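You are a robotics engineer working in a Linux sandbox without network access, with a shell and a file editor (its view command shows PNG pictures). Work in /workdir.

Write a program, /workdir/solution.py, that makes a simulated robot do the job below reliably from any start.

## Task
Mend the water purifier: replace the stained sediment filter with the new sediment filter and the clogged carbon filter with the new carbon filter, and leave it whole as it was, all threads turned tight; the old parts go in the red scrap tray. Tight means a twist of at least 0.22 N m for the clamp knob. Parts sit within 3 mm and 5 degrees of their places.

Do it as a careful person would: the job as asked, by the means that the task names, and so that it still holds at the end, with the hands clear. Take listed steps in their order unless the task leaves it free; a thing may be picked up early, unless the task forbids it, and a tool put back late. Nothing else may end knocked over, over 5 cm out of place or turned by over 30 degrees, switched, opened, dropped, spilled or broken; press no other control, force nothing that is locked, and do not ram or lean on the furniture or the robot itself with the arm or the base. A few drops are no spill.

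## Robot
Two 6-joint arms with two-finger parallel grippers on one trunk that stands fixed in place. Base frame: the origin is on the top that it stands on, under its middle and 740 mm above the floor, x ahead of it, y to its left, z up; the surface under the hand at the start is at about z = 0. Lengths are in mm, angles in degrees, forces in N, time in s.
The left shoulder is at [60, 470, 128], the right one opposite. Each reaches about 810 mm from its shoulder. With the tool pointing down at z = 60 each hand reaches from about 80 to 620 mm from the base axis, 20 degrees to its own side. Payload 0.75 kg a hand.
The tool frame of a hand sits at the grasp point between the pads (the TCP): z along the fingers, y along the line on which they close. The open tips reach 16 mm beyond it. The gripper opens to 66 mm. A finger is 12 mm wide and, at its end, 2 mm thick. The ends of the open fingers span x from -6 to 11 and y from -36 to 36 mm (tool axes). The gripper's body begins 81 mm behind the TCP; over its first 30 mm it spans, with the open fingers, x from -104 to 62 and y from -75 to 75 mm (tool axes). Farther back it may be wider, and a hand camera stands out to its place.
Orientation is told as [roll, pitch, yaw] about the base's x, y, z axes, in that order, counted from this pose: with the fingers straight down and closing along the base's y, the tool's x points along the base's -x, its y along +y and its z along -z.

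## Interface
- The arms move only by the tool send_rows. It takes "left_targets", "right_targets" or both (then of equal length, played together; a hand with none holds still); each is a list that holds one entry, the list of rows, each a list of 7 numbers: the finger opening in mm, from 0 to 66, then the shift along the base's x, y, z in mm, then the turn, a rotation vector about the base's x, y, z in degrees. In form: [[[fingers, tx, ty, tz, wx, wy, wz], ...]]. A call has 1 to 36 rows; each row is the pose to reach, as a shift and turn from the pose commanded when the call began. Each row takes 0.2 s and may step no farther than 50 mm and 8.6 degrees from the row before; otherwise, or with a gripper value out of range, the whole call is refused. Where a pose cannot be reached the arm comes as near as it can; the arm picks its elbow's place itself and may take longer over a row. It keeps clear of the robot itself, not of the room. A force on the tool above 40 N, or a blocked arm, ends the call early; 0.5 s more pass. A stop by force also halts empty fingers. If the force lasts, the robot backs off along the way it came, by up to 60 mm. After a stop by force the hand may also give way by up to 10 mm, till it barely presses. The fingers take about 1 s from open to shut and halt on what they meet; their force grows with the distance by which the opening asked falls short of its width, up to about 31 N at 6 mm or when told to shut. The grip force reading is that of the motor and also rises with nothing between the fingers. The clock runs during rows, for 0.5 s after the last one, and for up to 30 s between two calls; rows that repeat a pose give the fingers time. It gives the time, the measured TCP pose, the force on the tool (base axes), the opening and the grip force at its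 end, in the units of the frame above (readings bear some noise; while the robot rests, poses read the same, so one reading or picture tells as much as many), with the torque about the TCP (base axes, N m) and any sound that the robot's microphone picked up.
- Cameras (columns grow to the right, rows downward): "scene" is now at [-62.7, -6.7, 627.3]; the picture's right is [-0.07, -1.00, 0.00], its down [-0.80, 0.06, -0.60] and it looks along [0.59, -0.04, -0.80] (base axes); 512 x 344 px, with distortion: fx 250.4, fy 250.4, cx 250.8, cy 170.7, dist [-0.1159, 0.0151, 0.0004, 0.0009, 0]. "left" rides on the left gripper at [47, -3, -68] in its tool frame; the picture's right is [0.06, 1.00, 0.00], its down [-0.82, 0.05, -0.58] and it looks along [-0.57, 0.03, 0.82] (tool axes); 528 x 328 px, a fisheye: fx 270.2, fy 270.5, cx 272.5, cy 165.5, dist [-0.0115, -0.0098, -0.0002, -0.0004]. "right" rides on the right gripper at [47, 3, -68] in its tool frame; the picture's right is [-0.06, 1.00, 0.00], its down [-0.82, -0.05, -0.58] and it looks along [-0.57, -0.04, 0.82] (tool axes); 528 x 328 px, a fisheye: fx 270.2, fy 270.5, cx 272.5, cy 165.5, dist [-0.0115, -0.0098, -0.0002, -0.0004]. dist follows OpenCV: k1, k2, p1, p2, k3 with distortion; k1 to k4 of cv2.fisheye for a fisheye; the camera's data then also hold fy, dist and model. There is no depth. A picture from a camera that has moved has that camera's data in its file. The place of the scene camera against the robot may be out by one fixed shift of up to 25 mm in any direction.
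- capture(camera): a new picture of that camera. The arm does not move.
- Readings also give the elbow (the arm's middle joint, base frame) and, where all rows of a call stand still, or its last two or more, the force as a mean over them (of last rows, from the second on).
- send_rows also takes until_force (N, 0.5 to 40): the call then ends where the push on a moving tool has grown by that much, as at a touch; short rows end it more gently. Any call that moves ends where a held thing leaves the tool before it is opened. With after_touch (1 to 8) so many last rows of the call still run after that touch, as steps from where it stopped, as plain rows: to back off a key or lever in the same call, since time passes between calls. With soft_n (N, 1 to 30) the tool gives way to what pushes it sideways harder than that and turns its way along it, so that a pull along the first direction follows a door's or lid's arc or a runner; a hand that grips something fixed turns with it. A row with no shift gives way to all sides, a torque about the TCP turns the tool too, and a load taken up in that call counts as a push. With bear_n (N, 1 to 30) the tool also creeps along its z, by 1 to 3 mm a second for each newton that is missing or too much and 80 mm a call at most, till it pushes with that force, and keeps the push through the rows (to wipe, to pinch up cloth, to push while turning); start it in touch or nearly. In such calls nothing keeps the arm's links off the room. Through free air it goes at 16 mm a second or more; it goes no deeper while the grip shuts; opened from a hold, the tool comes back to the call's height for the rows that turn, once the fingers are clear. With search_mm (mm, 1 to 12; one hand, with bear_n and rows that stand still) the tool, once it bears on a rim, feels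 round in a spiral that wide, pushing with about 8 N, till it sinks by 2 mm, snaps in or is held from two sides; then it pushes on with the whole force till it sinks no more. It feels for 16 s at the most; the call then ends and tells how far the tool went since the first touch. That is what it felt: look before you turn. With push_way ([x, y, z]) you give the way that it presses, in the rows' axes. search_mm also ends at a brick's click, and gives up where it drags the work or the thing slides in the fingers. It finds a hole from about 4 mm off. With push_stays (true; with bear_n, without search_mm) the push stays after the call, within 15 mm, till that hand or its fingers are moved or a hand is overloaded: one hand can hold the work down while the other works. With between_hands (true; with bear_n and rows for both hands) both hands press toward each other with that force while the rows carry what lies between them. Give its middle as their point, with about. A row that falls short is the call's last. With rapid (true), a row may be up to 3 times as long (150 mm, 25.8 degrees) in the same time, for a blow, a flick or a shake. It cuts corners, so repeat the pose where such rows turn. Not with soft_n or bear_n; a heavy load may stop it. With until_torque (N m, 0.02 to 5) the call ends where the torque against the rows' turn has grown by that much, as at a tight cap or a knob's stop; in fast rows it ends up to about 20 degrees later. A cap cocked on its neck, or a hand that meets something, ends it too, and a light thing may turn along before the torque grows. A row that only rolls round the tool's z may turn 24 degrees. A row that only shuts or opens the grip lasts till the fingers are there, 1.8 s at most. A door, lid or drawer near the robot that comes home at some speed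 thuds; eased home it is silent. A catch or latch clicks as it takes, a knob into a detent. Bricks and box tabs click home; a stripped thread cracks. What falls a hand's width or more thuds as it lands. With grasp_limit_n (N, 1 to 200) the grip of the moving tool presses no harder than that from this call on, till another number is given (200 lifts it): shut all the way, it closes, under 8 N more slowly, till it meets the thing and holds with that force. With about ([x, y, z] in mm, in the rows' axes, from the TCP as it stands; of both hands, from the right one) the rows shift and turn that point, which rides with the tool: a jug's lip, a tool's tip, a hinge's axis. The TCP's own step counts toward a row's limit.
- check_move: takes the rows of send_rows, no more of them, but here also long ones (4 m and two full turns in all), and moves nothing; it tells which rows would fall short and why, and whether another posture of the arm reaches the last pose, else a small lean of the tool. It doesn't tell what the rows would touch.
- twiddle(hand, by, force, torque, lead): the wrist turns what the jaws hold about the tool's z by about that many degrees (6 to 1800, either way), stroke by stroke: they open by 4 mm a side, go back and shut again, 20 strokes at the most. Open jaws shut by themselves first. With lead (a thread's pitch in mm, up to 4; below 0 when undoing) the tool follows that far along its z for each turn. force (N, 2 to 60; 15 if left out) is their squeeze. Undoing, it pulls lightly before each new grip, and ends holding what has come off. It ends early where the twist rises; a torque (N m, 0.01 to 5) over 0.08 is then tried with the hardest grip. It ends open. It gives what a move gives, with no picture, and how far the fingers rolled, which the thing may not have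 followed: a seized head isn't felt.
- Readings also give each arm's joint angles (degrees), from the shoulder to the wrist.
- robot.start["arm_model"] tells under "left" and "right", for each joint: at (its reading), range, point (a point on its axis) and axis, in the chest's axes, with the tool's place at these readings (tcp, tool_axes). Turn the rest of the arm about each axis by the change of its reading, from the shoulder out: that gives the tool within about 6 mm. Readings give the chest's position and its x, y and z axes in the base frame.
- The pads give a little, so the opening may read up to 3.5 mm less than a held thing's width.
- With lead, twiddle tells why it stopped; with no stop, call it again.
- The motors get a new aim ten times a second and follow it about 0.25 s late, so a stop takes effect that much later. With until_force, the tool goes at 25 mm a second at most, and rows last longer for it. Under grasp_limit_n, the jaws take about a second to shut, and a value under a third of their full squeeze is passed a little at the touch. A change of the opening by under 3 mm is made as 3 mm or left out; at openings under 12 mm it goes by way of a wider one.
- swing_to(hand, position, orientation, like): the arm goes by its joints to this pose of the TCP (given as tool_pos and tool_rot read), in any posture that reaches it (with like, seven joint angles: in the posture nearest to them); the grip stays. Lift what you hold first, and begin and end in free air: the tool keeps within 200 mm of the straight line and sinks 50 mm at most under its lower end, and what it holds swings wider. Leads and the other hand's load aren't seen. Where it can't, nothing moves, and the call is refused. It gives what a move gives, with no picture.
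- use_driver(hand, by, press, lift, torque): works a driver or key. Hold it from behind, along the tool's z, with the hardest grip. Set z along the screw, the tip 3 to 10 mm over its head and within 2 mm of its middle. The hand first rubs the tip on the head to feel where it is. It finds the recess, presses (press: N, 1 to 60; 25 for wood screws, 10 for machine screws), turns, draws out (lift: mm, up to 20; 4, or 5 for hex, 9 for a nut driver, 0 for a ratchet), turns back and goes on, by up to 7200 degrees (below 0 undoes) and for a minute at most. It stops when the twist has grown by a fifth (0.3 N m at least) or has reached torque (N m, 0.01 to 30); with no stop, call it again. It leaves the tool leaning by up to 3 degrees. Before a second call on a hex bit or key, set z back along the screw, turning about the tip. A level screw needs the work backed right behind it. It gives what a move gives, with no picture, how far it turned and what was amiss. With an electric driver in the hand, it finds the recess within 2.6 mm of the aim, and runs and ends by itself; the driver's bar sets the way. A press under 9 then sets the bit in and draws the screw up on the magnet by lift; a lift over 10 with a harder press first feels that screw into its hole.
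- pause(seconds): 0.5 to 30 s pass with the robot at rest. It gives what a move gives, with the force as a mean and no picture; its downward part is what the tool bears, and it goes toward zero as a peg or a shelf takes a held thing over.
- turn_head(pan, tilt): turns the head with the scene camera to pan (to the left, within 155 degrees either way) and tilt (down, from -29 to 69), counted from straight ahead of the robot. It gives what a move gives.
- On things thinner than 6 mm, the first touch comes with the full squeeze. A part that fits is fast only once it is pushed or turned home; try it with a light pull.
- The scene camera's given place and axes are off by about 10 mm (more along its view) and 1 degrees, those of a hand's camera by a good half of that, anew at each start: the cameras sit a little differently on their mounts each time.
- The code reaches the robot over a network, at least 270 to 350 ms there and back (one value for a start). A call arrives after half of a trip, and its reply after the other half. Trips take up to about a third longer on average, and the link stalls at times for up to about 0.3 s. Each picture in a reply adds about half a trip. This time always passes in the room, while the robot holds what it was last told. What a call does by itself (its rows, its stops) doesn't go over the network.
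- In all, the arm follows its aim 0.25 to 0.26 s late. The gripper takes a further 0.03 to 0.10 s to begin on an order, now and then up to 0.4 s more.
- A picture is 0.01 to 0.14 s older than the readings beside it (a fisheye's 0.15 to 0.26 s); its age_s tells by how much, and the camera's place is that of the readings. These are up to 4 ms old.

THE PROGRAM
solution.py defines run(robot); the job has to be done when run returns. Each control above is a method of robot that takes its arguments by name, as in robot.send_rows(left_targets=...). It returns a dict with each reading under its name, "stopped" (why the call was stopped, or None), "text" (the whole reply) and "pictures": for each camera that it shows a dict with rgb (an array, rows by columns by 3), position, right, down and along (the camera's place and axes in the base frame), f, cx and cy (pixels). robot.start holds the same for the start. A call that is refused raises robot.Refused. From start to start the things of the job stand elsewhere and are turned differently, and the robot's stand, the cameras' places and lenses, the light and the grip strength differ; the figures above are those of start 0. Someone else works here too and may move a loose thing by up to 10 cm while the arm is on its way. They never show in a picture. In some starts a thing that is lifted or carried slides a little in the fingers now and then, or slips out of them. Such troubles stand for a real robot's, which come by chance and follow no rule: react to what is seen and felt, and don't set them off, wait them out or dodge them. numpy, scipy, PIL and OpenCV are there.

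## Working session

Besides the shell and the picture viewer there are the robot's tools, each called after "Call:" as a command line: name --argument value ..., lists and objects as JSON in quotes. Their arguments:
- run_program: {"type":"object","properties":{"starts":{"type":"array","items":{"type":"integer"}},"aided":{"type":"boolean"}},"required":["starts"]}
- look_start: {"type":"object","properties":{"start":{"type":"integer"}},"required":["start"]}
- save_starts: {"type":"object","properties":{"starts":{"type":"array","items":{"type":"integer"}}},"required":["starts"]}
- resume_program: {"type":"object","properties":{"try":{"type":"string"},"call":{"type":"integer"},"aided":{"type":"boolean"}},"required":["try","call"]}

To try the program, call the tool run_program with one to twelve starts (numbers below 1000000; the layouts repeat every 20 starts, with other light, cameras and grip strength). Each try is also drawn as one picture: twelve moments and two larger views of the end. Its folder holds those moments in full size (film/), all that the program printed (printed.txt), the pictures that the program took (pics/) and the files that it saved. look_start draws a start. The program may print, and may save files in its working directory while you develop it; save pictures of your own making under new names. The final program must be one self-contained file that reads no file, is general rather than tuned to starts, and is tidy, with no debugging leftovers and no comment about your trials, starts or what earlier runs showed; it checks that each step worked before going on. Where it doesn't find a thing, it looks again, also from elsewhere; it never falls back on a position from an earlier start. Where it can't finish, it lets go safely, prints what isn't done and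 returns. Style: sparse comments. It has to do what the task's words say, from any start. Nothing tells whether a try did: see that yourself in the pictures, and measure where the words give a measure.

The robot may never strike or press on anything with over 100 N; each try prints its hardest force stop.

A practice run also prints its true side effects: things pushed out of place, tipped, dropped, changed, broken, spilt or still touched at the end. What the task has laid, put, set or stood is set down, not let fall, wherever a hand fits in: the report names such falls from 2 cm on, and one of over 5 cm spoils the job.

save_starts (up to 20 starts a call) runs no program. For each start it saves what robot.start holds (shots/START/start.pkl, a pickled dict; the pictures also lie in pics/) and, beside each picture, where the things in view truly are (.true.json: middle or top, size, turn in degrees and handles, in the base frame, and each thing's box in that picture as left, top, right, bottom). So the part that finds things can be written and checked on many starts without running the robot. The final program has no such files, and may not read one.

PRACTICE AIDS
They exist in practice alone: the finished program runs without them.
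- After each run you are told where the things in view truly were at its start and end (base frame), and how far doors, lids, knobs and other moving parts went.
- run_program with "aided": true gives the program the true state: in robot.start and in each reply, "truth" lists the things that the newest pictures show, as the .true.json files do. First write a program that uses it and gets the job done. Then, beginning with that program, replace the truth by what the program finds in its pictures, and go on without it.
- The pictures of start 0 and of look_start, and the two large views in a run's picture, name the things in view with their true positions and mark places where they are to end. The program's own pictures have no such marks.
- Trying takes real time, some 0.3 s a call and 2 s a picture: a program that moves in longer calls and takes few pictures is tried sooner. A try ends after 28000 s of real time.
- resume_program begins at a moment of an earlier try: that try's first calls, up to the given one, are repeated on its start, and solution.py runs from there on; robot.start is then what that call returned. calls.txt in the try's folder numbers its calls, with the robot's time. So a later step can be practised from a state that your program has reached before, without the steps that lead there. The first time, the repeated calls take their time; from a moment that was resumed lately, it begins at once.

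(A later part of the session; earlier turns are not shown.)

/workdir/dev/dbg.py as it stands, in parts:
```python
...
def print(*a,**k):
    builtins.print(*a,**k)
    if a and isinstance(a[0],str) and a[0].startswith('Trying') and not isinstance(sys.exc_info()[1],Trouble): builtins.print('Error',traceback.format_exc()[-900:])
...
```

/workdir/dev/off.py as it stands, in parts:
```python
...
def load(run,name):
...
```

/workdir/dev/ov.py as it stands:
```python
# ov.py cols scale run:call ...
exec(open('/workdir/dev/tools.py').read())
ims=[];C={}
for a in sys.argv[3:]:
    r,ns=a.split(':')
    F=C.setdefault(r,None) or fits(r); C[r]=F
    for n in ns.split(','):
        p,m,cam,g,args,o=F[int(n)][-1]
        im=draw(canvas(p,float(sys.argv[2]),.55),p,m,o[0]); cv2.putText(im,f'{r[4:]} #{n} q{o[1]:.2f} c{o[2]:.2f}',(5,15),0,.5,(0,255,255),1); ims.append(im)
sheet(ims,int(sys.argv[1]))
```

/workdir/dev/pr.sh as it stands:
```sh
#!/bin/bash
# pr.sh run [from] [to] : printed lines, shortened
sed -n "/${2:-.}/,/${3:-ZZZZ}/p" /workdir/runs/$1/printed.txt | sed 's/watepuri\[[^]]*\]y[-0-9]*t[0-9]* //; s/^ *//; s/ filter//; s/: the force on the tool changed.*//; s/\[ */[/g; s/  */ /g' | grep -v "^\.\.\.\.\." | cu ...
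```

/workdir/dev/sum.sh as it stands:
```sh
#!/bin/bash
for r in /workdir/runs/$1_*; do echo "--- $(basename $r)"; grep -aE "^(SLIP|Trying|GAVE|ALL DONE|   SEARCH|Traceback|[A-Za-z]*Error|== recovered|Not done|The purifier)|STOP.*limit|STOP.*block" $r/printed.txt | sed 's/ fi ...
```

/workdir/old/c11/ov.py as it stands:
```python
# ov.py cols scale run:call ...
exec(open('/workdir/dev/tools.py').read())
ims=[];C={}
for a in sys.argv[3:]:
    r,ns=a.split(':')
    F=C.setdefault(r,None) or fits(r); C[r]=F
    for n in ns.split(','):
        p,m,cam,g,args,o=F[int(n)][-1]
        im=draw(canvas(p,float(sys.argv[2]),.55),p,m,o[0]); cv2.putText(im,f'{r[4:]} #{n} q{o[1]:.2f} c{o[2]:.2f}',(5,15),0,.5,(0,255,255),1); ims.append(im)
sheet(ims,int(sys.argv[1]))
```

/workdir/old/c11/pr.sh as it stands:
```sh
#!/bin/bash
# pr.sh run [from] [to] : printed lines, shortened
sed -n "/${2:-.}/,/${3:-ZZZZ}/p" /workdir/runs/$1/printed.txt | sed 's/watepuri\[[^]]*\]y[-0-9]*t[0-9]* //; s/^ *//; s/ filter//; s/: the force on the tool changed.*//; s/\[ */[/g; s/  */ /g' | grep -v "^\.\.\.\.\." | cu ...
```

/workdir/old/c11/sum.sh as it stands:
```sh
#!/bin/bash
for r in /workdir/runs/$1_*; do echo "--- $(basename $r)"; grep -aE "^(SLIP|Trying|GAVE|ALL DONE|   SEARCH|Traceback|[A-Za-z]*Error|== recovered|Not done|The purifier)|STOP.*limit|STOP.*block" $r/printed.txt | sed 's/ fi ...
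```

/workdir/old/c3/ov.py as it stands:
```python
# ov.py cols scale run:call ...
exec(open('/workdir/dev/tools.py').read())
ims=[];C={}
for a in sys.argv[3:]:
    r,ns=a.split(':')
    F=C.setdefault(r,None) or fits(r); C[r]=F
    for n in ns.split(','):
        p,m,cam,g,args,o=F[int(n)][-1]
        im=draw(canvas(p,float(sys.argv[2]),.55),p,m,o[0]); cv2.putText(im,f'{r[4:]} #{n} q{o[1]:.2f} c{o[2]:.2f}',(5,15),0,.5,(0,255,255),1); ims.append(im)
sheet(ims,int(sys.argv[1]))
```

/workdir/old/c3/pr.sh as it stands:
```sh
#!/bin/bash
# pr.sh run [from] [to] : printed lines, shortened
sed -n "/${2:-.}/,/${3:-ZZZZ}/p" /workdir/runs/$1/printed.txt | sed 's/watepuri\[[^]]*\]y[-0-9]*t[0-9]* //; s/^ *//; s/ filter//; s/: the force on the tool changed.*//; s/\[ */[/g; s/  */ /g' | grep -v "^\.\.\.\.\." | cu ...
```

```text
..................................................................................................................................................................................................................................................................................................................................................................................................................................................................................................................................................................................................................................................................................................................................................................................................................................................................................................................................................................................................................................................................................................................................................................................................................................................................................................................................................................................................................................................................................................................................................................................................................................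.................................................................................................................................................................................................................................................................................................................................................................................................................................................................................................................................................................................................................................................................................................................................................................................................................................................................................................................................................................

start 98: the program ran to its end; ended at 1105 s after 391 calls; force stops 0; side effects: none; picture: runs/079_start98/film.png
truly, at the start (base frame, mm): water purifier middle [339.0, -10.0, 83.0], turned -78.0 degrees; new sediment filter middle [297.0, 296.0, 54.0], turned -18.0 degrees; new carbon filter middle [316.0, 218.0, 54.0], turned -97.0 degrees; purifier cover middle [333.0, 17.0, 164.0], turned -78.0 degrees; stained sediment filter middle [287.0, 46.0, 76.0], turned -78.0 degrees; clogged carbon filter middle [304.0, -28.0, 76.0], turned -78.0 degrees; scrap top [278.0, -268.0, 4.0], turned -82.0 degrees; purple spares tray middle [320.0, 254.0, 7.0], turned -97.0 degrees; red scrap tray middle [278.0, -268.0, 15.0], turned -82.0 degrees; purifier leaflet middle [568.0, 14.0, 133.0], turned -93.0 degrees
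truly, at the end (base frame, mm): water purifier middle [339.0, -10.0, 83.0], turned -78.0 degrees; new sediment filter middle [288.0, 46.0, 76.0], turned -15.0 degrees; new carbon filter middle [303.0, -29.0, 76.0], turned -123.0 degrees; filter head middle [332.0, 17.0, 135.0], turned -78.0 degrees; purifier cover middle [332.0, 18.0, 164.0], turned -78.0 degrees; clamp knob middle [333.0, 17.0, 162.0], turned -165.0 degrees; stained sediment filter middle [302.0, -234.0, 54.0], turned -96.0 degrees; clogged carbon filter middle [257.0, -295.0, 54.0], turned -139.0 degrees; scrap top [278.0, -268.0, 4.0], turned -82.0 degrees; red scrap tray middle [278.0, -268.0, 15.0], turned -82.0 degrees; purple spares tray middle [320.0, 254.0, 7.0], turned -97.0 degrees; blue shorts middle [461.0, 478.0, 34.0], its own corners (two of the hem, then the upper outer ends) [[471.0, 524.0, 1.0], [342.0, 515.0, 1.0], [343.0, 410.0, 6.0], [491.0, 385.0, 2.0]], the middle of its top edge [385.0, 458.0, 1.0], 18% lying open
...............................................................................................................................................................................................................................................................................................................................................................................................................................................................................................................................................................................................................................................................................................................................................................................................................................................................................................................................................................................................................................................................................................................................................................................................................................................................................................................................................................................................................................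....................................................................................................................................................................................................................................................................................................................................................................................................................................................................................................................................................................................................................................................................................................................................................................................................................................................................................................................................................................................................................................................................................................................................................................

start 99: the program ran to its end; ended at 1139 s after 395 calls; force stops 0; side effects: none; picture: runs/079_start99/film.png
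truly, at the start (base frame, mm): water purifier middle [333.0, -79.0, 83.0], turned -86.0 degrees; new sediment filter middle [309.0, 331.0, 54.0], turned -143.0 degrees; new carbon filter middle [340.0, 262.0, 54.0], turned -86.0 degrees; mineral filter middle [366.0, -11.0, 76.0], turned -86.0 degrees; purifier cover middle [331.0, -51.0, 164.0], turned -86.0 degrees; stained sediment filter middle [290.0, -16.0, 76.0], turned -86.0 degrees; clogged carbon filter middle [296.0, -92.0, 76.0], turned -86.0 degrees; scrap top [340.0, -333.0, 4.0], turned -55.0 degrees; red scrap tray middle [340.0, -333.0, 15.0], turned -55.0 degrees; purifier leaflet middle [561.0, 42.0, 133.0], turned -94.0 degrees; purple spares tray middle [338.0, 298.0, 7.0], turned -86.0 degrees
truly, at the end (base frame, mm): water purifier middle [333.0, -79.0, 83.0], turned -86.0 degrees; new sediment filter middle [290.0, -16.0, 76.0], turned -158.0 degrees; new carbon filter middle [296.0, -91.0, 76.0], turned -98.0 degrees; membrane filter middle [372.0, -86.0, 76.0], turned -86.0 degrees; purifier cover middle [331.0, -52.0, 164.0], turned -87.0 degrees; stained sediment filter middle [383.0, -337.0, 54.0], turned 155.0 degrees; clogged carbon filter middle [311.0, -324.0, 54.0], turned -160.0 degrees; scrap top [340.0, -333.0, 4.0], turned -55.0 degrees; red scrap tray middle [340.0, -333.0, 15.0], turned -55.0 degrees; purple spares tray middle [338.0, 298.0, 7.0], turned -86.0 degrees; blue shorts middle [461.0, 528.0, 34.0], its own corners (two of the hem, then the upper outer ends) [[471.0, 574.0, 1.0], [342.0, 565.0, 1.0], [343.0, 460.0, 6.0], [491.0, 435.0, 2.0]], the middle of its top edge [385.0, 508.0, 1.0], 18% lying open
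................................................................................................................................................................................................................................................................................................................................................................................................................................................................................................................................................................................................................................................................................................................................................................................................................................................................................................................................................................................................................................................................................................................................................................................................................................................................................................................................................................................................................................................................................................................................................................................................................................................................................................................................................................................................................................................................................................................................................................................................................................................................................................................................................................................................................................................................................................................................................................................................................................................................................................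...................................................................................................

start 103: the program ran to its end; ended at 1211 s after 431 calls; force stops 0; side effects: none; picture: runs/079_start103/film.png
truly, at the start (base frame, mm): water purifier middle [336.0, 4.0, 83.0], turned -137.0 degrees; new sediment filter middle [381.0, 331.0, 54.0], turned -111.0 degrees; new carbon filter middle [374.0, 255.0, 54.0], turned -89.0 degrees; membrane filter middle [354.0, -31.0, 76.0], turned -137.0 degrees; purifier cover middle [356.0, 23.0, 164.0], turned -137.0 degrees; stained sediment filter middle [358.0, 76.0, 76.0], turned -137.0 degrees; clogged carbon filter middle [302.0, 24.0, 76.0], turned -137.0 degrees; scrap top [365.0, -238.0, 4.0], turned -112.0 degrees; red scrap tray middle [365.0, -238.0, 15.0], turned -112.0 degrees; purple spares tray middle [373.0, 291.0, 7.0], turned -89.0 degrees; purifier leaflet middle [600.0, 92.0, 133.0], turned -94.0 degrees
truly, at the end (base frame, mm): water purifier middle [336.0, 4.0, 83.0], turned -137.0 degrees; new sediment filter middle [358.0, 76.0, 76.0], turned -160.0 degrees; new carbon filter middle [303.0, 25.0, 76.0], turned -124.0 degrees; membrane filter middle [354.0, -31.0, 76.0], turned -137.0 degrees; mineral filter middle [410.0, 21.0, 76.0], turned -137.0 degrees; filter head middle [356.0, 22.0, 135.0], turned -137.0 degrees; purifier cover middle [356.0, 23.0, 164.0], turned -137.0 degrees; clamp knob middle [356.0, 23.0, 162.0], turned 122.0 degrees; stained sediment filter middle [404.0, -230.0, 54.0], turned -158.0 degrees; clogged carbon filter middle [329.0, -259.0, 54.0], turned 170.0 degrees; scrap top [365.0, -238.0, 4.0], turned -112.0 degrees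; purple spares tray middle [373.0, 291.0, 7.0], turned -89.0 degrees; red scrap tray middle [365.0, -238.0, 15.0], turned -112.0 degrees; blue shorts middle [511.0, 528.0, 34.0], its own corners (two of the hem, then the upper outer ends) [[521.0, 574.0, 1.0], [392.0, 565.0, 1.0], [393.0, 461.0, 6.0], [541.0, 435.0, 2.0]], the middle of its top edge [435.0, 508.0, 1.0], 18% lying open
...........................................................................................................................................................................................................................................................................................................................................................................................................................................................................................................................................................................................................................................................................................................................................................................................................................................................................................................................................................................................................................................................................................................................................................................................................................................................................................................................................................................................................................................................................................................................................................................................................................................................................................................................................................................................................................................................................................................................................................................................................................................................................................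........................................................................................................................................................................................................................................................................................................................................................................................................................................................................................................

start 104: the program ran to its end; ended at 1257 s after 449 calls; force stops 0; side effects: none; picture: runs/079_start104/film.png
truly, at the start (base frame, mm): water purifier middle [289.0, 56.0, 83.0], turned -82.0 degrees; new sediment filter middle [285.0, 332.0, 54.0], turned -94.0 degrees; new carbon filter middle [281.0, 261.0, 54.0], turned -94.0 degrees; membrane filter middle [329.0, 52.0, 76.0], turned -82.0 degrees; mineral filter middle [318.0, 127.0, 76.0], turned -82.0 degrees; purifier cover middle [285.0, 84.0, 164.0], turned -82.0 degrees; stained sediment filter middle [242.0, 116.0, 76.0], turned -82.0 degrees; clogged carbon filter middle [253.0, 41.0, 76.0], turned -82.0 degrees; scrap top [226.0, -267.0, 4.0], turned -82.0 degrees; purifier leaflet middle [504.0, -56.0, 133.0], turned -89.0 degrees; purple spares tray middle [283.0, 296.0, 7.0], turned -94.0 degrees; red scrap tray middle [226.0, -267.0, 15.0], turned -82.0 degrees; blue shorts middle [411.0, 528.0, 34.0], its own corners (two of the hem, then the upper outer ends) [[421.0, 574.0, 1.0], [292.0, 565.0, 1.0], [293.0, 460.0, 6.0], [441.0, 435.0, 2.0]], the middle of its top edge [335.0, 508.0, 1.0], 18% lying open
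truly, at the end (base frame, mm): water purifier middle [289.0, 56.0, 83.0], turned -82.0 degrees; new sediment filter middle [243.0, 116.0, 76.0], turned -84.0 degrees; new carbon filter middle [253.0, 41.0, 76.0], turned -127.0 degrees; purifier cover middle [286.0, 83.0, 164.0], turned -83.0 degrees; stained sediment filter middle [257.0, -237.0, 54.0], turned -158.0 degrees; clogged carbon filter middle [206.0, -299.0, 54.0], turned -128.0 degrees; scrap top [226.0, -266.0, 4.0], turned -82.0 degrees; purple spares tray middle [283.0, 296.0, 7.0], turned -94.0 degrees; red scrap tray middle [226.0, -266.0, 15.0], turned -82.0 degrees; blue shorts middle [411.0, 528.0, 34.0], its own corners (two of the hem, then the upper outer ends) [[421.0, 574.0, 1.0], [292.0, 565.0, 1.0], [293.0, 460.0, 6.0], [441.0, 435.0, 2.0]], the middle of its top edge [335.0, 508.0, 1.0], 18% lying open
.............................................................................................................................................................................................................................................................................................................................................................................................................................................................................................................................................................................................................................................................................................................................................................................................................................................................................................................................................................................................................................................................................................................................................................................................................................................................................................................................................................................................................................................................................................................................................................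......................................................................................................................................................................................................................................................................................................................................................................................................................................................................................................................................................................................................................................................................................................................................................................................................................................................................................................................................................................................................................................

start 105: the program ran to its end; ended at 1237 s after 447 calls; force stops 0; side effects: none; picture: runs/079_start105/film.png
truly, at the start (base frame, mm): water purifier middle [365.0, 1.0, 83.0], turned -130.0 degrees; new sediment filter middle [360.0, 324.0, 54.0], turned -86.0 degrees; new carbon filter middle [365.0, 252.0, 54.0], turned -86.0 degrees; membrane filter middle [388.0, -32.0, 76.0], turned -130.0 degrees; purifier cover middle [383.0, 22.0, 164.0], turned -130.0 degrees; stained sediment filter middle [378.0, 75.0, 76.0], turned -130.0 degrees; clogged carbon filter middle [329.0, 17.0, 76.0], turned -130.0 degrees; scrap top [407.0, -240.0, 4.0], turned -77.0 degrees; purple spares tray middle [363.0, 288.0, 7.0], turned -86.0 degrees; red scrap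 tray middle [407.0, -240.0, 15.0], turned -77.0 degrees; purifier leaflet middle [616.0, 23.0, 133.0], turned -88.0 degrees
truly, at the end (base frame, mm): water purifier middle [365.0, 1.0, 83.0], turned -130.0 degrees; new sediment filter middle [379.0, 75.0, 76.0], turned -129.0 degrees; new carbon filter middle [330.0, 17.0, 76.0], turned -146.0 degrees; membrane filter middle [388.0, -32.0, 76.0], turned -130.0 degrees; filter head middle [383.0, 22.0, 135.0], turned -130.0 degrees; purifier cover middle [383.0, 22.0, 164.0], turned -130.0 degrees; clamp knob middle [383.0, 22.0, 162.0], turned 133.0 degrees; stained sediment filter middle [432.0, -208.0, 54.0], turned -155.0 degrees; clogged carbon filter middle [385.0, -275.0, 54.0], turned -150.0 degrees; scrap top [407.0, -240.0, 4.0], turned -77.0 degrees; purple spares tray middle [363.0, 288.0, 7.0], turned -86.0 degrees; red scrap tray middle [407.0, -240.0, 15.0], turned -77.0 degrees; blue shorts middle [511.0, 528.0, 34.0], its own corners (two of the hem, then the upper outer ends) [[521.0, 574.0, 1.0], [392.0, 565.0, 1.0], [393.0, 460.0, 6.0], [541.0, 435.0, 2.0]], the middle of its top edge [435.0, 508.0, 1.0], 18% lying open
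................................................................................................................................................................................................................................................................................................................................................................................................................................................................................................................................................................................................................................................................................................................................................................................................................................................................................................................................................................................................................................................................................................................................................................................................................................................................................................................................................................................................................................................................................................................................................................................................................................................................................................................................................................................................................................................................................................................................................................................................................................................................................................................................................................................................................................................................................................................................................................................................................................................................................................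...................................................................................................

start 106: the program ran to its end; ended at 1276 s after 450 calls; force stops 0; side effects: none; picture: runs/079_start106/film.png
truly, at the start (base frame, mm): water purifier middle [252.0, -22.0, 83.0], turned -125.0 degrees; new sediment filter middle [385.0, 326.0, 54.0], turned -81.0 degrees; new carbon filter middle [397.0, 255.0, 54.0], turned -81.0 degrees; purifier cover middle [268.0, 1.0, 164.0], turned -125.0 degrees; stained sediment filter middle [258.0, 53.0, 76.0], turned -125.0 degrees; clogged carbon filter middle [215.0, -9.0, 76.0], turned -125.0 degrees; scrap top [330.0, -288.0, 4.0], turned -113.0 degrees; red scrap tray middle [330.0, -288.0, 15.0], turned -113.0 degrees; purple spares tray middle [391.0, 291.0, 7.0], turned -81.0 degrees; purifier leaflet middle [612.0, 96.0, 133.0], turned -88.0 degrees
truly, at the end (base frame, mm): water purifier middle [252.0, -22.0, 83.0], turned -125.0 degrees; new sediment filter middle [259.0, 53.0, 76.0], turned -109.0 degrees; new carbon filter middle [215.0, -9.0, 76.0], turned -125.0 degrees; membrane filter middle [277.0, -53.0, 76.0], turned -124.0 degrees; mineral filter middle [321.0, 10.0, 76.0], turned -124.0 degrees; filter head middle [268.0, 1.0, 135.0], turned -124.0 degrees; purifier cover middle [268.0, 2.0, 164.0], turned -125.0 degrees; clamp knob middle [268.0, 0.0, 162.0], turned 156.0 degrees; stained sediment filter middle [368.0, -272.0, 54.0], turned -154.0 degrees; clogged carbon filter middle [283.0, -301.0, 54.0], turned -143.0 degrees; scrap top [330.0, -288.0, 4.0], turned -113.0 degrees; red scrap tray middle [330.0, -288.0, 15.0], turned -113.0 degrees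; purple spares tray middle [391.0, 291.0, 7.0], turned -81.0 degrees; blue shorts middle [511.0, 528.0, 34.0], its own corners (two of the hem, then the upper outer ends) [[521.0, 574.0, 1.0], [392.0, 565.0, 1.0], [393.0, 460.0, 6.0], [541.0, 435.0, 2.0]], the middle of its top edge [435.0, 508.0, 1.0], 18% lying open
...............................................................................................................................................................................................................................................................................................................................................................................................................................................................................................................................................................................................................................................................................................................................................................................................................................................................................................................................................................................................................................................................................................................................................................................................................................................................................................................................................................................................................................................................................................................................................................................................................................................................................................................................................................................................................................................................................................................................................................................................................................................................................................................................................................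....................................................................................................................................................................................................................................................................................................................................................................................................................................

start 107: the program ran to its end; ended at 460 s after 143 calls; force stops 0; side effects: none; picture: runs/079_start107/film.png
truly, at the start (base frame, mm): water purifier middle [283.0, -64.0, 83.0], turned -55.0 degrees; new sediment filter middle [376.0, 289.0, 54.0], turned -86.0 degrees; new carbon filter middle [360.0, 218.0, 54.0], turned -52.0 degrees; mineral filter middle [276.0, 12.0, 76.0], turned -55.0 degrees; purifier cover middle [267.0, -41.0, 164.0], turned -55.0 degrees; stained sediment filter middle [214.0, -32.0, 76.0], turned -55.0 degrees; clogged carbon filter middle [258.0, -94.0, 76.0], turned -55.0 degrees; scrap top [375.0, -345.0, 4.0], turned -80.0 degrees; red scrap tray middle [375.0, -345.0, 15.0], turned -80.0 degrees; purifier leaflet middle [589.0, -97.0, 133.0], turned -87.0 degrees; purple spares tray middle [379.0, 253.0, 7.0], turned -86.0 degrees
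truly, at the end (base frame, mm): water purifier middle [219.0, -16.0, 83.0], turned -92.0 degrees; new sediment filter middle [376.0, 289.0, 54.0], turned -86.0 degrees; new carbon filter middle [360.0, 218.0, 54.0], turned -52.0 degrees; membrane filter middle [256.0, -27.0, 76.0], turned -93.0 degrees; mineral filter middle [259.0, 48.0, 76.0], turned -93.0 degrees; filter head middle [220.0, 13.0, 135.0], turned -93.0 degrees; purifier cover middle [11.0, 218.0, 39.0], turned -94.0 degrees; clamp knob middle [220.0, 12.0, 162.0], turned -99.0 degrees; stained sediment filter middle [184.0, 52.0, 76.0], turned -93.0 degrees; clogged carbon filter middle [180.0, -24.0, 76.0], turned -93.0 degrees; scrap top [375.0, -345.0, 4.0], turned -80.0 degrees; red scrap tray middle [375.0, -345.0, 15.0], turned -80.0 degrees; purple spares tray middle [379.0, 253.0, 7.0], turned -86.0 degrees; blue shorts middle [511.0, 478.0, 34.0], its own corners (two of the hem, then the upper outer ends) [[521.0, 524.0, 1.0], [392.0, 515.0, 1.0], [393.0, 410.0, 6.0], [541.0, 385.0, 2.0]], the middle of its top edge [435.0, 458.0, 1.0], 18% lying open
.................................................................................................................................................................................................................................................................................................................................................................................................................................................................................................................................................................................................................................................................................................................................................................................................................................................................................................................................................................................................................................................................................................................................................................................................................................................................................................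..................................................................................................................................................................................................................................................................................................................................................................................................................................................................................................................................................................................................................................................................................................................................................................................................................................................................................................................................................................................................................................................................................................................................................................................................................................................................................................
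```

```bash
cd /workdir; dev/sum.sh 079; W=170 dev/pr.sh 079_start107 | grep -v '^$' | head -90 | cut -c1-200
```

```text
--- 079_start103
ALL DONE
--- 079_start104
ALL DONE
--- 079_start105
ALL DONE
--- 079_start106
Trying to put the clamp knob back: the clamp knob is not where it was seen.
== recovered 316, t=890
ALL DONE
--- 079_start107
Trying to unscrew the clamp knob: the clamp knob cannot be made out.
== recovered 60, t=169
Trying to unscrew the clamp knob: the clamp knob cannot be made out.
== recovered 77, t=225
Trying to unscrew the clamp knob: the clamp knob cannot be made out.
== recovered 94, t=284
Trying to unscrew the clamp knob: the clamp knob cannot be made out.
== recovered 111, t=344
Trying to unscrew the clamp knob: the clamp knob cannot be made out.
== recovered 128, t=404
Trying to unscrew the clamp knob: the clamp knob cannot be made out.
GAVE UP unscrew the clamp knob
--- 079_start95
Trying to put the clamp knob back: the clamp knob is not where it was seen.
== recovered 318, t=901
ALL DONE
--- 079_start96
ALL DONE
--- 079_start97
ALL DONE
--- 079_start98
ALL DONE
--- 079_start99
ALL DONE
spot #5 purifier ok q0.72 c0.84 10.0s [255.3 -52.6 0. ] y36 puricove[267, -41, 164]y-55t0
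look #7 r purifier ok q0.88 c0.94 13.7s [279.8 -37.4] y35.3 d [24.5 15.3] skew [-1.5 -1.1] rise 20.1 puricove[267, -41, 164]y-55t0
spot #9 purifier ok q0.91 c0.88 27.5s [258.6 -53.3 0. ] y35 puricove[267, -41, 164]y-55t0
spot #10 scrap tray ok q0.99 c1.00 3.3s [393.7 -343.1 0. ] y10 redscra[375, -345, 15]y-80t0
spot #11 spares tray ok q0.78 c0.52 3.5s [382.7 254. 0. ] y6 purpspar[379, 253, 7]y-86t0
spot #12 new sediment ok q0.91 c0.94 1.9s [384.5 290.5 4. ] y6 newsedi[376, 289, 54]y-86t0
spot #13 new carbon ok q0.92 c0.82 1.0s [370. 220.9 4. ] y6 newcarb[360, 218, 54]y-52t0
== s0 done at call 13, t=22
look #17 l purifier ok q0.89 c0.97 7.8s [277. -37.4] y36.2 d [-2.8 -0. ] skew [2.3 -0.8] rise 1.8 puricove[267, -41, 164]y-55t0
choose left cover cost 11 spin -2 lean 12 1.7s
look #19 l purifier ok q0.90 c0.96 6.5s [277. -39.3] y36.2 d [0. -2.] skew [2.2 -1.1] rise 0.9 puricove[267, -41, 164]y-55t0
look #22 l purifier ok q0.89 c0.96 4.1s [277.3 -39.3] y36.3 d [0.3 0. ] skew [2.2 -1.2] rise 0.9 puricove[267, -41, 164]y-55t0
look #24 l purifier ok q0.87 c0.95 7.7s [277.3 -39. ] y36.4 d [-0. 0.3] skew [2.2 -1.1] rise 1.0 puricove[267, -41, 164]y-55t0
look #28 l purifier ok q0.82 c0.95 0.9s [277.7 -39.4] y36.4 d [0.4 -0.4] skew [2.3 -1.2] rise 0.9 puricove[267, -41, 164]y-55t0
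close_in #28 t75 left [278. -39.3 208.3] z [4.5 -11.6 -55.9] q6 -1.6 F [-1.1 3. -0.8] Tz -0.01 w 54.0
seize #29 t78 left [278.2 -39.5 208.4] z [4.6 -11.6 -55.9] q6 -1.6 F [-0.7 2.2 -0.4] Tz -0.02 w 32.9
lift #30 t81 left [277.8 -40.1 256.4] z [4.5 -11.5 -56. ] q6 -0.9 F [-2.3 5.5 -4.2] Tz -0.06 w 32.9
carry #31 t87 left [19.1 223.3 121.5] z [-3.2 -12.8 -55.8] q6 -8.3 F [1.1 -5.4 -2.6] Tz -0.06 w 31.1
inspect #32 cover ok [18.8 0.5 90.4] axis [-13.4 -0.4] at [19.1 220.6 29.3] y-2.6 puricove[11, 221, 70]y-96t0
bear 6.6 #34 t93 left [20.8 222.3 98.8] z [-3.5 -13.7 -55.5] q6 -7.2 F [-1.3 -1. 1.1] Tz 0.06 w 31.1
bear -0.9 #35 t95 left [20.7 221.3 91.3] z [-3.5 -13.7 -55.5] q6 -7.5 F [-1.5 -0.4 1.5] Tz 0.06 w 31.1
bear -1.0 #36 t97 left [20.7 220.9 91.2] z [-3.6 -13.9 -55.5] q6 -7.5 F [-1.2 1. 5. ] Tz 0.09 w 31.1
look #39 l cover ok q0.94 c0.97 0.8s [18.1 217. ] y-0.7 d [-1.5 0.5] skew [2. -1.3] rise 2.8 puricove[11, 218, 39]y-94t0
== s1 done at call 39, t=101
look #44 r purifier ok q0.86 c1.00 4.0s [274.5 -43.9] y34.8 d [-5.3 -6.6] skew [-1.4 0.2] rise 17.9 filthead[267, -41, 135]y-55t0 clamknob[267, -41, 162]y-55t0
look #46 r purifier ok q0.80 c1.00 3.6s [276.1 -42.4] y34.5 d [1.6 1.5] skew [-1.5 -0.1] rise 17.0 filthead[267, -41, 135]y-55t0 clamknob[267, -41, 162]y-55t0
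look #49 r purifier ok q0.81 c1.00 3.3s [276.3 -42.2] y34.5 d [0.2 0.2] skew [-1.6 -0. ] rise 17.0 filthead[267, -41, 135]y-55t0 clamknob[267, -41, 162]y-55t0
look #52 r purifier ok q0.76 c1.00 0.6s [275.7 -42.6] y34.2 d [-0.6 -0.3] skew [-1.7 0.1] rise 16.9 filthead[267, -41, 135]y-55t0 clamknob[267, -41, 162]y-55t0
close_in #52 t139 right [277.9 -39.6 174.6] z [0. 0.3 -57.3] q6 0.2 F [-0.7 -2.9 -1.4] Tz -0.04 w 54.0
look #54 r purifier FAIL q0.14 c0.89 0.7s [275.7 -42.6] y34.2 d [0. 0.] skew [-1.7 0.1] rise 16.9 filthead[249, -5, 141]y-71t4 clamknob[249, -4, 168]y-72t3
look #54 r purifier FAIL q0.30 c0.99 15.8s [275.7 -42.6] y34.2 d [0. 0.] skew [-1.7 0.1] rise 16.9 filthead[249, -5, 141]y-71t4 clamknob[249, -4, 168]y-72t3
Trying to unscrew the clamp knob: the clamp knob cannot be made out.
== trouble done at call 54, t=143
look #60 r purifier ok q0.79 c0.95 4.2s [249.2 -13.2] y13.8 d [-26.5 29.3] skew [-1.4 0.5] rise 18.7 filthead[242, -8, 135]y-76t0 clamknob[242, -9, 162]y-76t0
== recovered done at call 60, t=169
look #64 r purifier ok q0.81 c1.00 6.7s [249.4 -14.3] y13.7 d [0.2 -1.1] skew [-1.5 0.8] rise 18.8 filthead[242, -8, 135]y-76t0 clamknob[242, -9, 162]y-76t0
look #66 r purifier ok q0.79 c1.00 5.6s [248.6 -8.9] y14.0 d [-0.8 5.4] skew [-1.1 0.2] rise 17.1 filthead[242, -8, 135]y-76t0 clamknob[242, -9, 162]y-76t0
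look #69 r purifier ok q0.74 c1.00 1.0s [249.3 -8.6] y13.9 d [0.7 0.3] skew [-1.2 0.1] rise 16.8 filthead[242, -8, 135]y-76t0 clamknob[242, -9, 162]y-76t0
close_in #69 t196 right [249.2 -6.8 173.1] z [-0.1 -0.1 -57.3] q6 0.0 F [-2.8 -5.6 -1.9] Tz -0.08 w 54.0
look #71 r purifier FAIL q0.17 c0.92 2.5s [249.3 -8.6] y13.9 d [0. 0.] skew [-1.2 0.1] rise 16.8 filthead[226, 22, 143]y-88t7 clamknob[225, 25, 170]y-88t7
look #71 r purifier FAIL q0.32 c0.95 34.2s [249.3 -8.6] y13.9 d [0. 0.] skew [-1.2 0.1] rise 16.8 filthead[226, 22, 143]y-88t7 clamknob[225, 25, 170]y-88t7
Trying to unscrew the clamp knob: the clamp knob cannot be made out.
== trouble done at call 71, t=200
look #77 r purifier ok q0.79 c0.96 5.2s [233.2 -0. ] y1.5 d [-16.1 8.6] skew [-1.2 0.6] rise 18.2 filthead[227, 5, 135]y-88t0 clamknob[227, 4, 162]y-88t0
== recovered done at call 77, t=225
look #81 r purifier ok q0.82 c0.98 9.3s [231.8 3.2] y1.9 d [-1.4 3.2] skew [-0.8 0.2] rise 17.5 filthead[227, 5, 135]y-88t0 clamknob[227, 4, 162]y-88t0
look #83 r purifier ok q0.78 c1.00 9.7s [233.4 3.4] y1.9 d [1.6 0.3] skew [-1. 0.3] rise 16.7 filthead[227, 5, 135]y-88t0 clamknob[227, 4, 162]y-88t0
look #87 r purifier ok q0.69 c1.00 3.1s [233.4 5. ] y1.9 d [0.1 1.6] skew [-0.9 0.2] rise 17.1 filthead[227, 5, 135]y-88t0 clamknob[227, 4, 162]y-88t0
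close_in #87 t257 right [234.2 7.6 172. ] z [0.1 0.3 -57.3] q6 -0.2 F [1.8 8.3 -0.3] Tz -0.04 w 54.0
look #89 r purifier FAIL q0.30 c0.98 2.5s [233.4 5. ] y1.9 d [0. 0.] skew [-0.9 0.2] rise 17.1 filthead[226, 30, 145]y-88t10 clamknob[225, 35, 172]y-88t10
look #89 r purifier FAIL q0.27 c0.96 38.3s [233.4 5. ] y1.9 d [0. 0.] skew [-0.9 0.2] rise 17.1 filthead[226, 30, 145]y-88t10 clamknob[225, 35, 172]y-88t10
Trying to unscrew the clamp knob: the clamp knob cannot be made out.
== trouble done at call 89, t=261
look #94 r purifier ok q0.83 c0.98 13.3s [233.6 4.2] y1.8 d [0.2 -0.9] skew [-1.1 0.1] rise 17.4 filthead[226, 5, 135]y-88t0 clamknob[226, 5, 162]y-93t0
== recovered done at call 94, t=284
look #98 r purifier ok q0.85 c0.97 13.7s [233.1 4.6] y1.8 d [-0.5 0.4] skew [-1.1 0. ] rise 17.4 filthead[226, 5, 135]y-88t0 clamknob[226, 5, 162]y-93t0
look #100 r purifier ok q0.81 c1.00 9.3s [233.8 5.9] y1.9 d [0.7 1.3] skew [-1.1 -0.1] rise 16.5 filthead[226, 5, 135]y-88t0 clamknob[226, 5, 162]y-93t0
look #104 r purifier ok q0.72 c1.00 2.5s [233.5 5.7] y2.0 d [-0.3 -0.2] skew [-1.1 -0.1] rise 16.8 filthead[226, 5, 135]y-88t0 clamknob[226, 5, 162]y-93t0
close_in #104 t317 right [235.4 9.1 170.6] z [-0. -0.1 -57.3] q6 -0.1 F [1.8 1.8 -1.2] Tz 0.03 w 54.0
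look #106 r purifier FAIL q0.30 c0.98 2.1s [233.5 5.7] y2.0 d [0. 0.] skew [-1.1 -0.1] rise 16.8 filthead[222, 34, 145]y-92t10 clamknob[222, 38, 171]y-97t10
look #106 r purifier FAIL q0.39 c0.87 28.2s [233.5 5.7] y2.0 d [0. 0.] skew [-1.1 -0.1] rise 16.8 filthead[222, 34, 145]y-92t10 clamknob[222, 38, 171]y-97t10
Trying to unscrew the clamp knob: the clamp knob cannot be made out.
== trouble done at call 106, t=321
look #111 r purifier ok q0.76 c0.97 6.3s [227.6 8.9] y-2.7 d [-5.8 3.3] skew [-1.1 0.2] rise 17.5 filthead[221, 11, 135]y-93t0 clamknob[221, 11, 162]y-97t0
== recovered done at call 111, t=344
look #115 r purifier ok q0.81 c0.98 11.1s [228.3 8.9] y-2.6 d [0.6 -0.1] skew [-1.2 0.2] rise 17.0 filthead[221, 11, 135]y-93t0 clamknob[221, 11, 162]y-97t0
look #117 r purifier ok q0.74 c1.00 11.0s [227.8 10.3] y-2.5 d [-0.5 1.4] skew [-1.1 0.3] rise 16.6 filthead[221, 11, 135]y-93t0 clamknob[221, 11, 162]y-97t0
look #121 r purifier ok q0.64 c1.00 3.5s [226.5 11.2] y-2.7 d [-1.3 1. ] skew [-0.6 0.3] rise 17.5 filthead[221, 11, 135]y-93t0 clamknob[221, 11, 162]y-97t0
close_in #121 t377 right [228. 12.9 170.6] z [-0.4 -0.1 -57.3] q6 0.1 F [0.5 -0.2 -1.3] Tz 0.02 w 54.0
look #123 r purifier FAIL q0.30 c0.96 2.1s [226.5 11.2] y-2.7 d [0. 0.] skew [-0.6 0.3] rise 17.5 filthead[221, 36, 145]y-93t10 clamknob[222, 40, 172]y-97t10
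look #123 r purifier FAIL q0.28 c0.96 30.2s [226.5 11.2] y-2.7 d [0. 0.] skew [-0.6 0.3] rise 17.5 filthead[221, 36, 145]y-93t10 clamknob[222, 40, 172]y-97t10
Trying to unscrew the clamp knob: the clamp knob cannot be made out.
== trouble done at call 123, t=381
look #128 r purifier ok q0.79 c0.98 7.3s [227.1 10. ] y-2.8 d [0.6 -1.2] skew [-1.1 0.2] rise 17.3 filthead[220, 12, 135]y-93t0 clamknob[220, 11, 162]y-99t0
== recovered done at call 128, t=404
look #132 r purifier ok q0.79 c0.98 11.0s [227.2 9.5] y-2.8 d [0.1 -0.6] skew [-1.1 0.3] rise 17.3 filthead[220, 12, 135]y-93t0 clamknob[220, 11, 162]y-99t0
look #134 r purifier ok q0.80 c1.00 13.0s [226.8 11.3] y-2.8 d [-0.4 1.8] skew [-1. 0.2] rise 16.6 filthead[220, 12, 135]y-93t0 clamknob[220, 11, 162]y-99t0
look #138 r purifier ok q0.63 c1.00 2.4s [228. 11.8] y-2.6 d [1.1 0.5] skew [-1.1 0. ] rise 17.2 filthead[220, 12, 135]y-93t0 clamknob[220, 11, 162]y-99t0
close_in #138 t436 right [229.2 12.2 171.3] z [0.1 -0.5 -57.3] q6 -0.1 F [-1. -3.5 -3. ] Tz 0.04 w 54.0
look #140 r purifier FAIL q0.27 c0.96 1.6s [228. 11.8] y-2.6 d [0. 0.] skew [-1.1 0. ] rise 17.2 filthead[221, 37, 145]y-93t10 clamknob[221, 41, 172]y-99t10
look #140 r purifier FAIL q0.29 c0.97 35.8s [228. 11.8] y-2.6 d [0. 0.] skew [-1.1 0. ] rise 17.2 filthead[221, 37, 145]y-93t10 clamknob[221, 41, 172]y-99t10
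Trying to unscrew the clamp knob: the clamp knob cannot be made out.
GAVE UP unscrew the clamp knob
```

View /workdir/runs/079_start107/film.png

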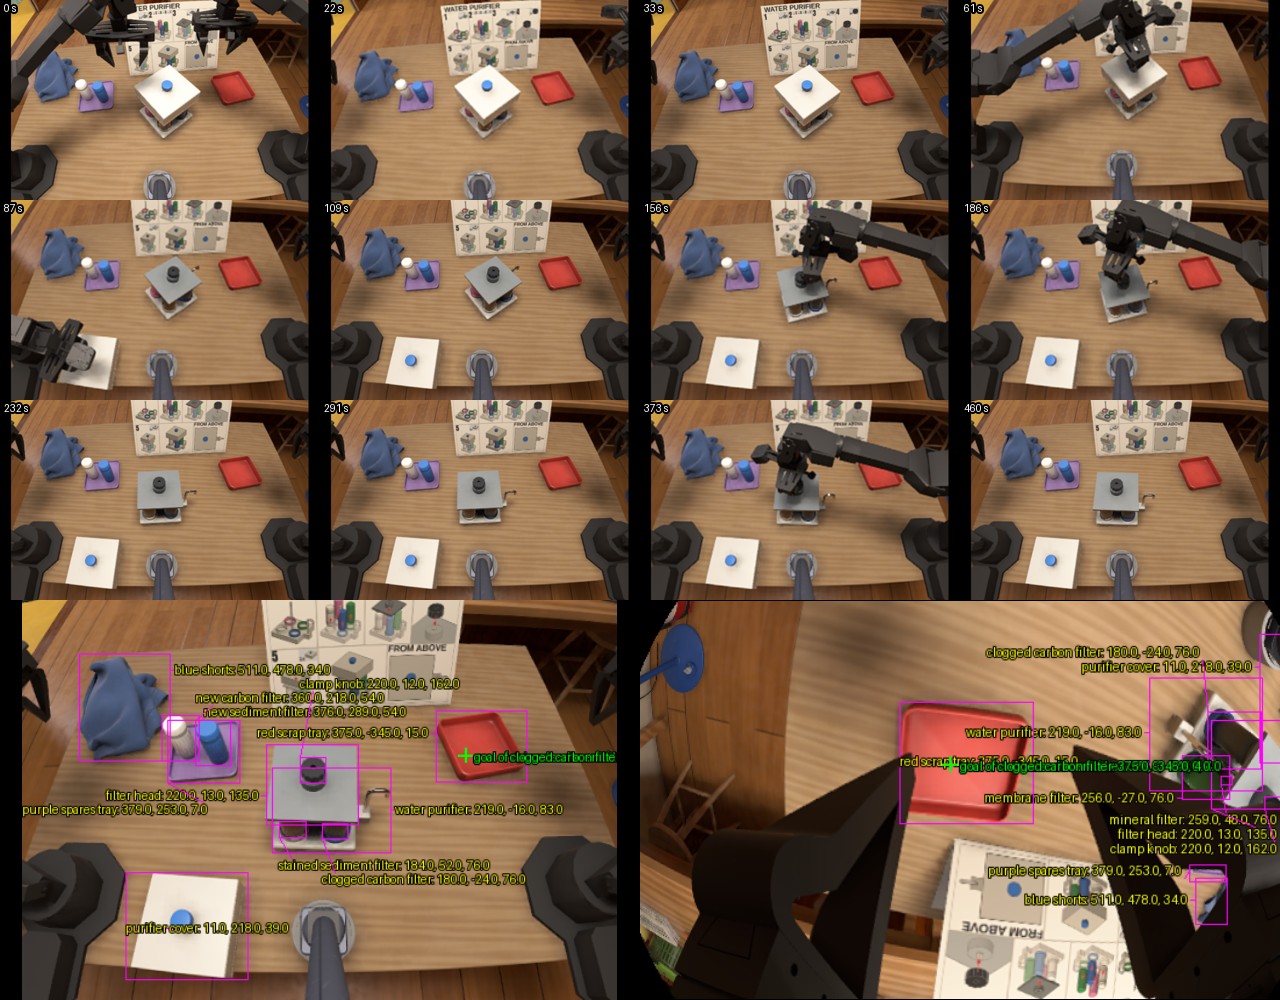

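```bash
cd /workdir; cat > /tmp/a2.py <<'E'
import pickle,sys,numpy as np
np.set_printoptions(precision=1,suppress=True,linewidth=200)
L=pickle.load(open(f'/workdir/runs/{sys.argv[1]}/log.pkl','rb'))
for i in map(int,sys.argv[2].split(',')):
    n,k,o=L[i-1]
    print('#',i,n,{a:b for a,b in k.items() if 'targets' not in a})
    for a in k:
        if 'targets' in a:
            r=np.array(k[a][0]); print(r if len(sys.argv)>3 else r[-1]); h=a.split('_')[0]
            print(*(f"{x} {np.array(o[h+'_'+x])}" for x in('tool_pos','tool_rot','joint angles','contact_force','torque')),o['stopped'])
E
python3 /tmp/a2.py 079_start107 50,51; python3 /tmp/a2.py 079_start107 53,70 1;  python3 /tmp/a2.py 079_start107 68; python3 dev/ov.py 3 1.2 079_start107:52,54,69,71,87,89
```

```text
# 50 send_rows {}
[ 54.    0.5   1.8 -28.2  -0.3   0.1  -0.3]
tool_pos [271.7 -38.2 161.6] tool_rot [ 1.5  0.1 62.8] joint angles [63.3 25.1  0.  67.4  1.5 87.6  0.4] contact_force [-4.1 -7.4 -4. ] torque [ 0.1  0.  -0. ] None
# 51 send_rows {}
[54.   0.6  0.6 -3.4  0.1  0.1  0.1]
tool_pos [272.8 -36.7 157.8] tool_rot [ 1.8 -0.4 62.8] joint angles [63.1 25.3  0.  67.9  1.8 86.5  0.2] contact_force [-0.7 -2.9 -1.4] torque [ 0. -0. -0.] None
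# 53 send_rows {}
[[  54.     0.     0.     0.    -0.2    0.7  -18.3]
 [  54.     0.     0.     0.    -0.4    1.5  -36.6]
 [  54.     0.     0.     0.    -0.6    2.2  -54.9]
 [  54.     0.     0.     0.    -0.8    3.   -73.2]
 [  54.     0.     0.    -0.    -1.     3.7  -91.5]
 [  54.     0.     0.     0.    -1.2    4.5 -109.8]
 [  54.     0.     0.     0.    -1.4    5.2 -128.1]
 [  54.     0.     0.     0.    -1.6    6.  -146.4]
 [  54.     0.     0.     0.    -1.8    6.7 -164.7]
 [  54.     0.     0.     0.    -1.8    6.7 -164.7]]
tool_pos [273.8 -45.2 162.5] tool_rot [  -1.4   -0.6 -100.9] joint angles [ 62.8  24.7   0.   68.    1.2  88.4 163.6] contact_force [ -4.5 -15.2   6.9] torque [-0.   0.2  0.7] None
# 70 send_rows {}
[[  54.     0.     0.    -0.     0.     1.   -18.3]
 [  54.     0.     0.    -0.     0.     1.9  -36.6]
 [  54.     0.     0.    -0.     0.     2.9  -54.9]
 [  54.     0.     0.    -0.     0.1    3.8  -73.2]
 [  54.     0.     0.    -0.     0.1    4.8  -91.5]
 [  54.     0.     0.    -0.     0.1    5.7 -109.9]
 [  54.     0.     0.    -0.     0.1    6.7 -128.2]
 [  54.     0.     0.    -0.     0.1    7.6 -146.5]
 [  54.     0.     0.    -0.     0.1    8.6 -164.8]
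 [  54.     0.     0.    -0.     0.1    8.6 -164.8]]
tool_pos [247.3 -12.4 163.7] tool_rot [ -0.8   1.3 -96.3] joint angles [ 67.3  27.3   0.   63.4   1.1  88.2 163.5] contact_force [-1.6 -9.7  7.5] torque [-0.3  0.3  0.5] None
# 68 send_rows {}
[54.   2.4  0.6  0.2  0.4 -0.2 -0.6]
tool_pos [245.6  -4.9 156.3] tool_rot [ 1.2  0.  67.7] joint angles [67.8 29.8  0.  60.8  1.2 89.4  0. ] contact_force [-2.8 -5.6 -1.9] torque [ 0.1 -0.1 -0.1] None
```

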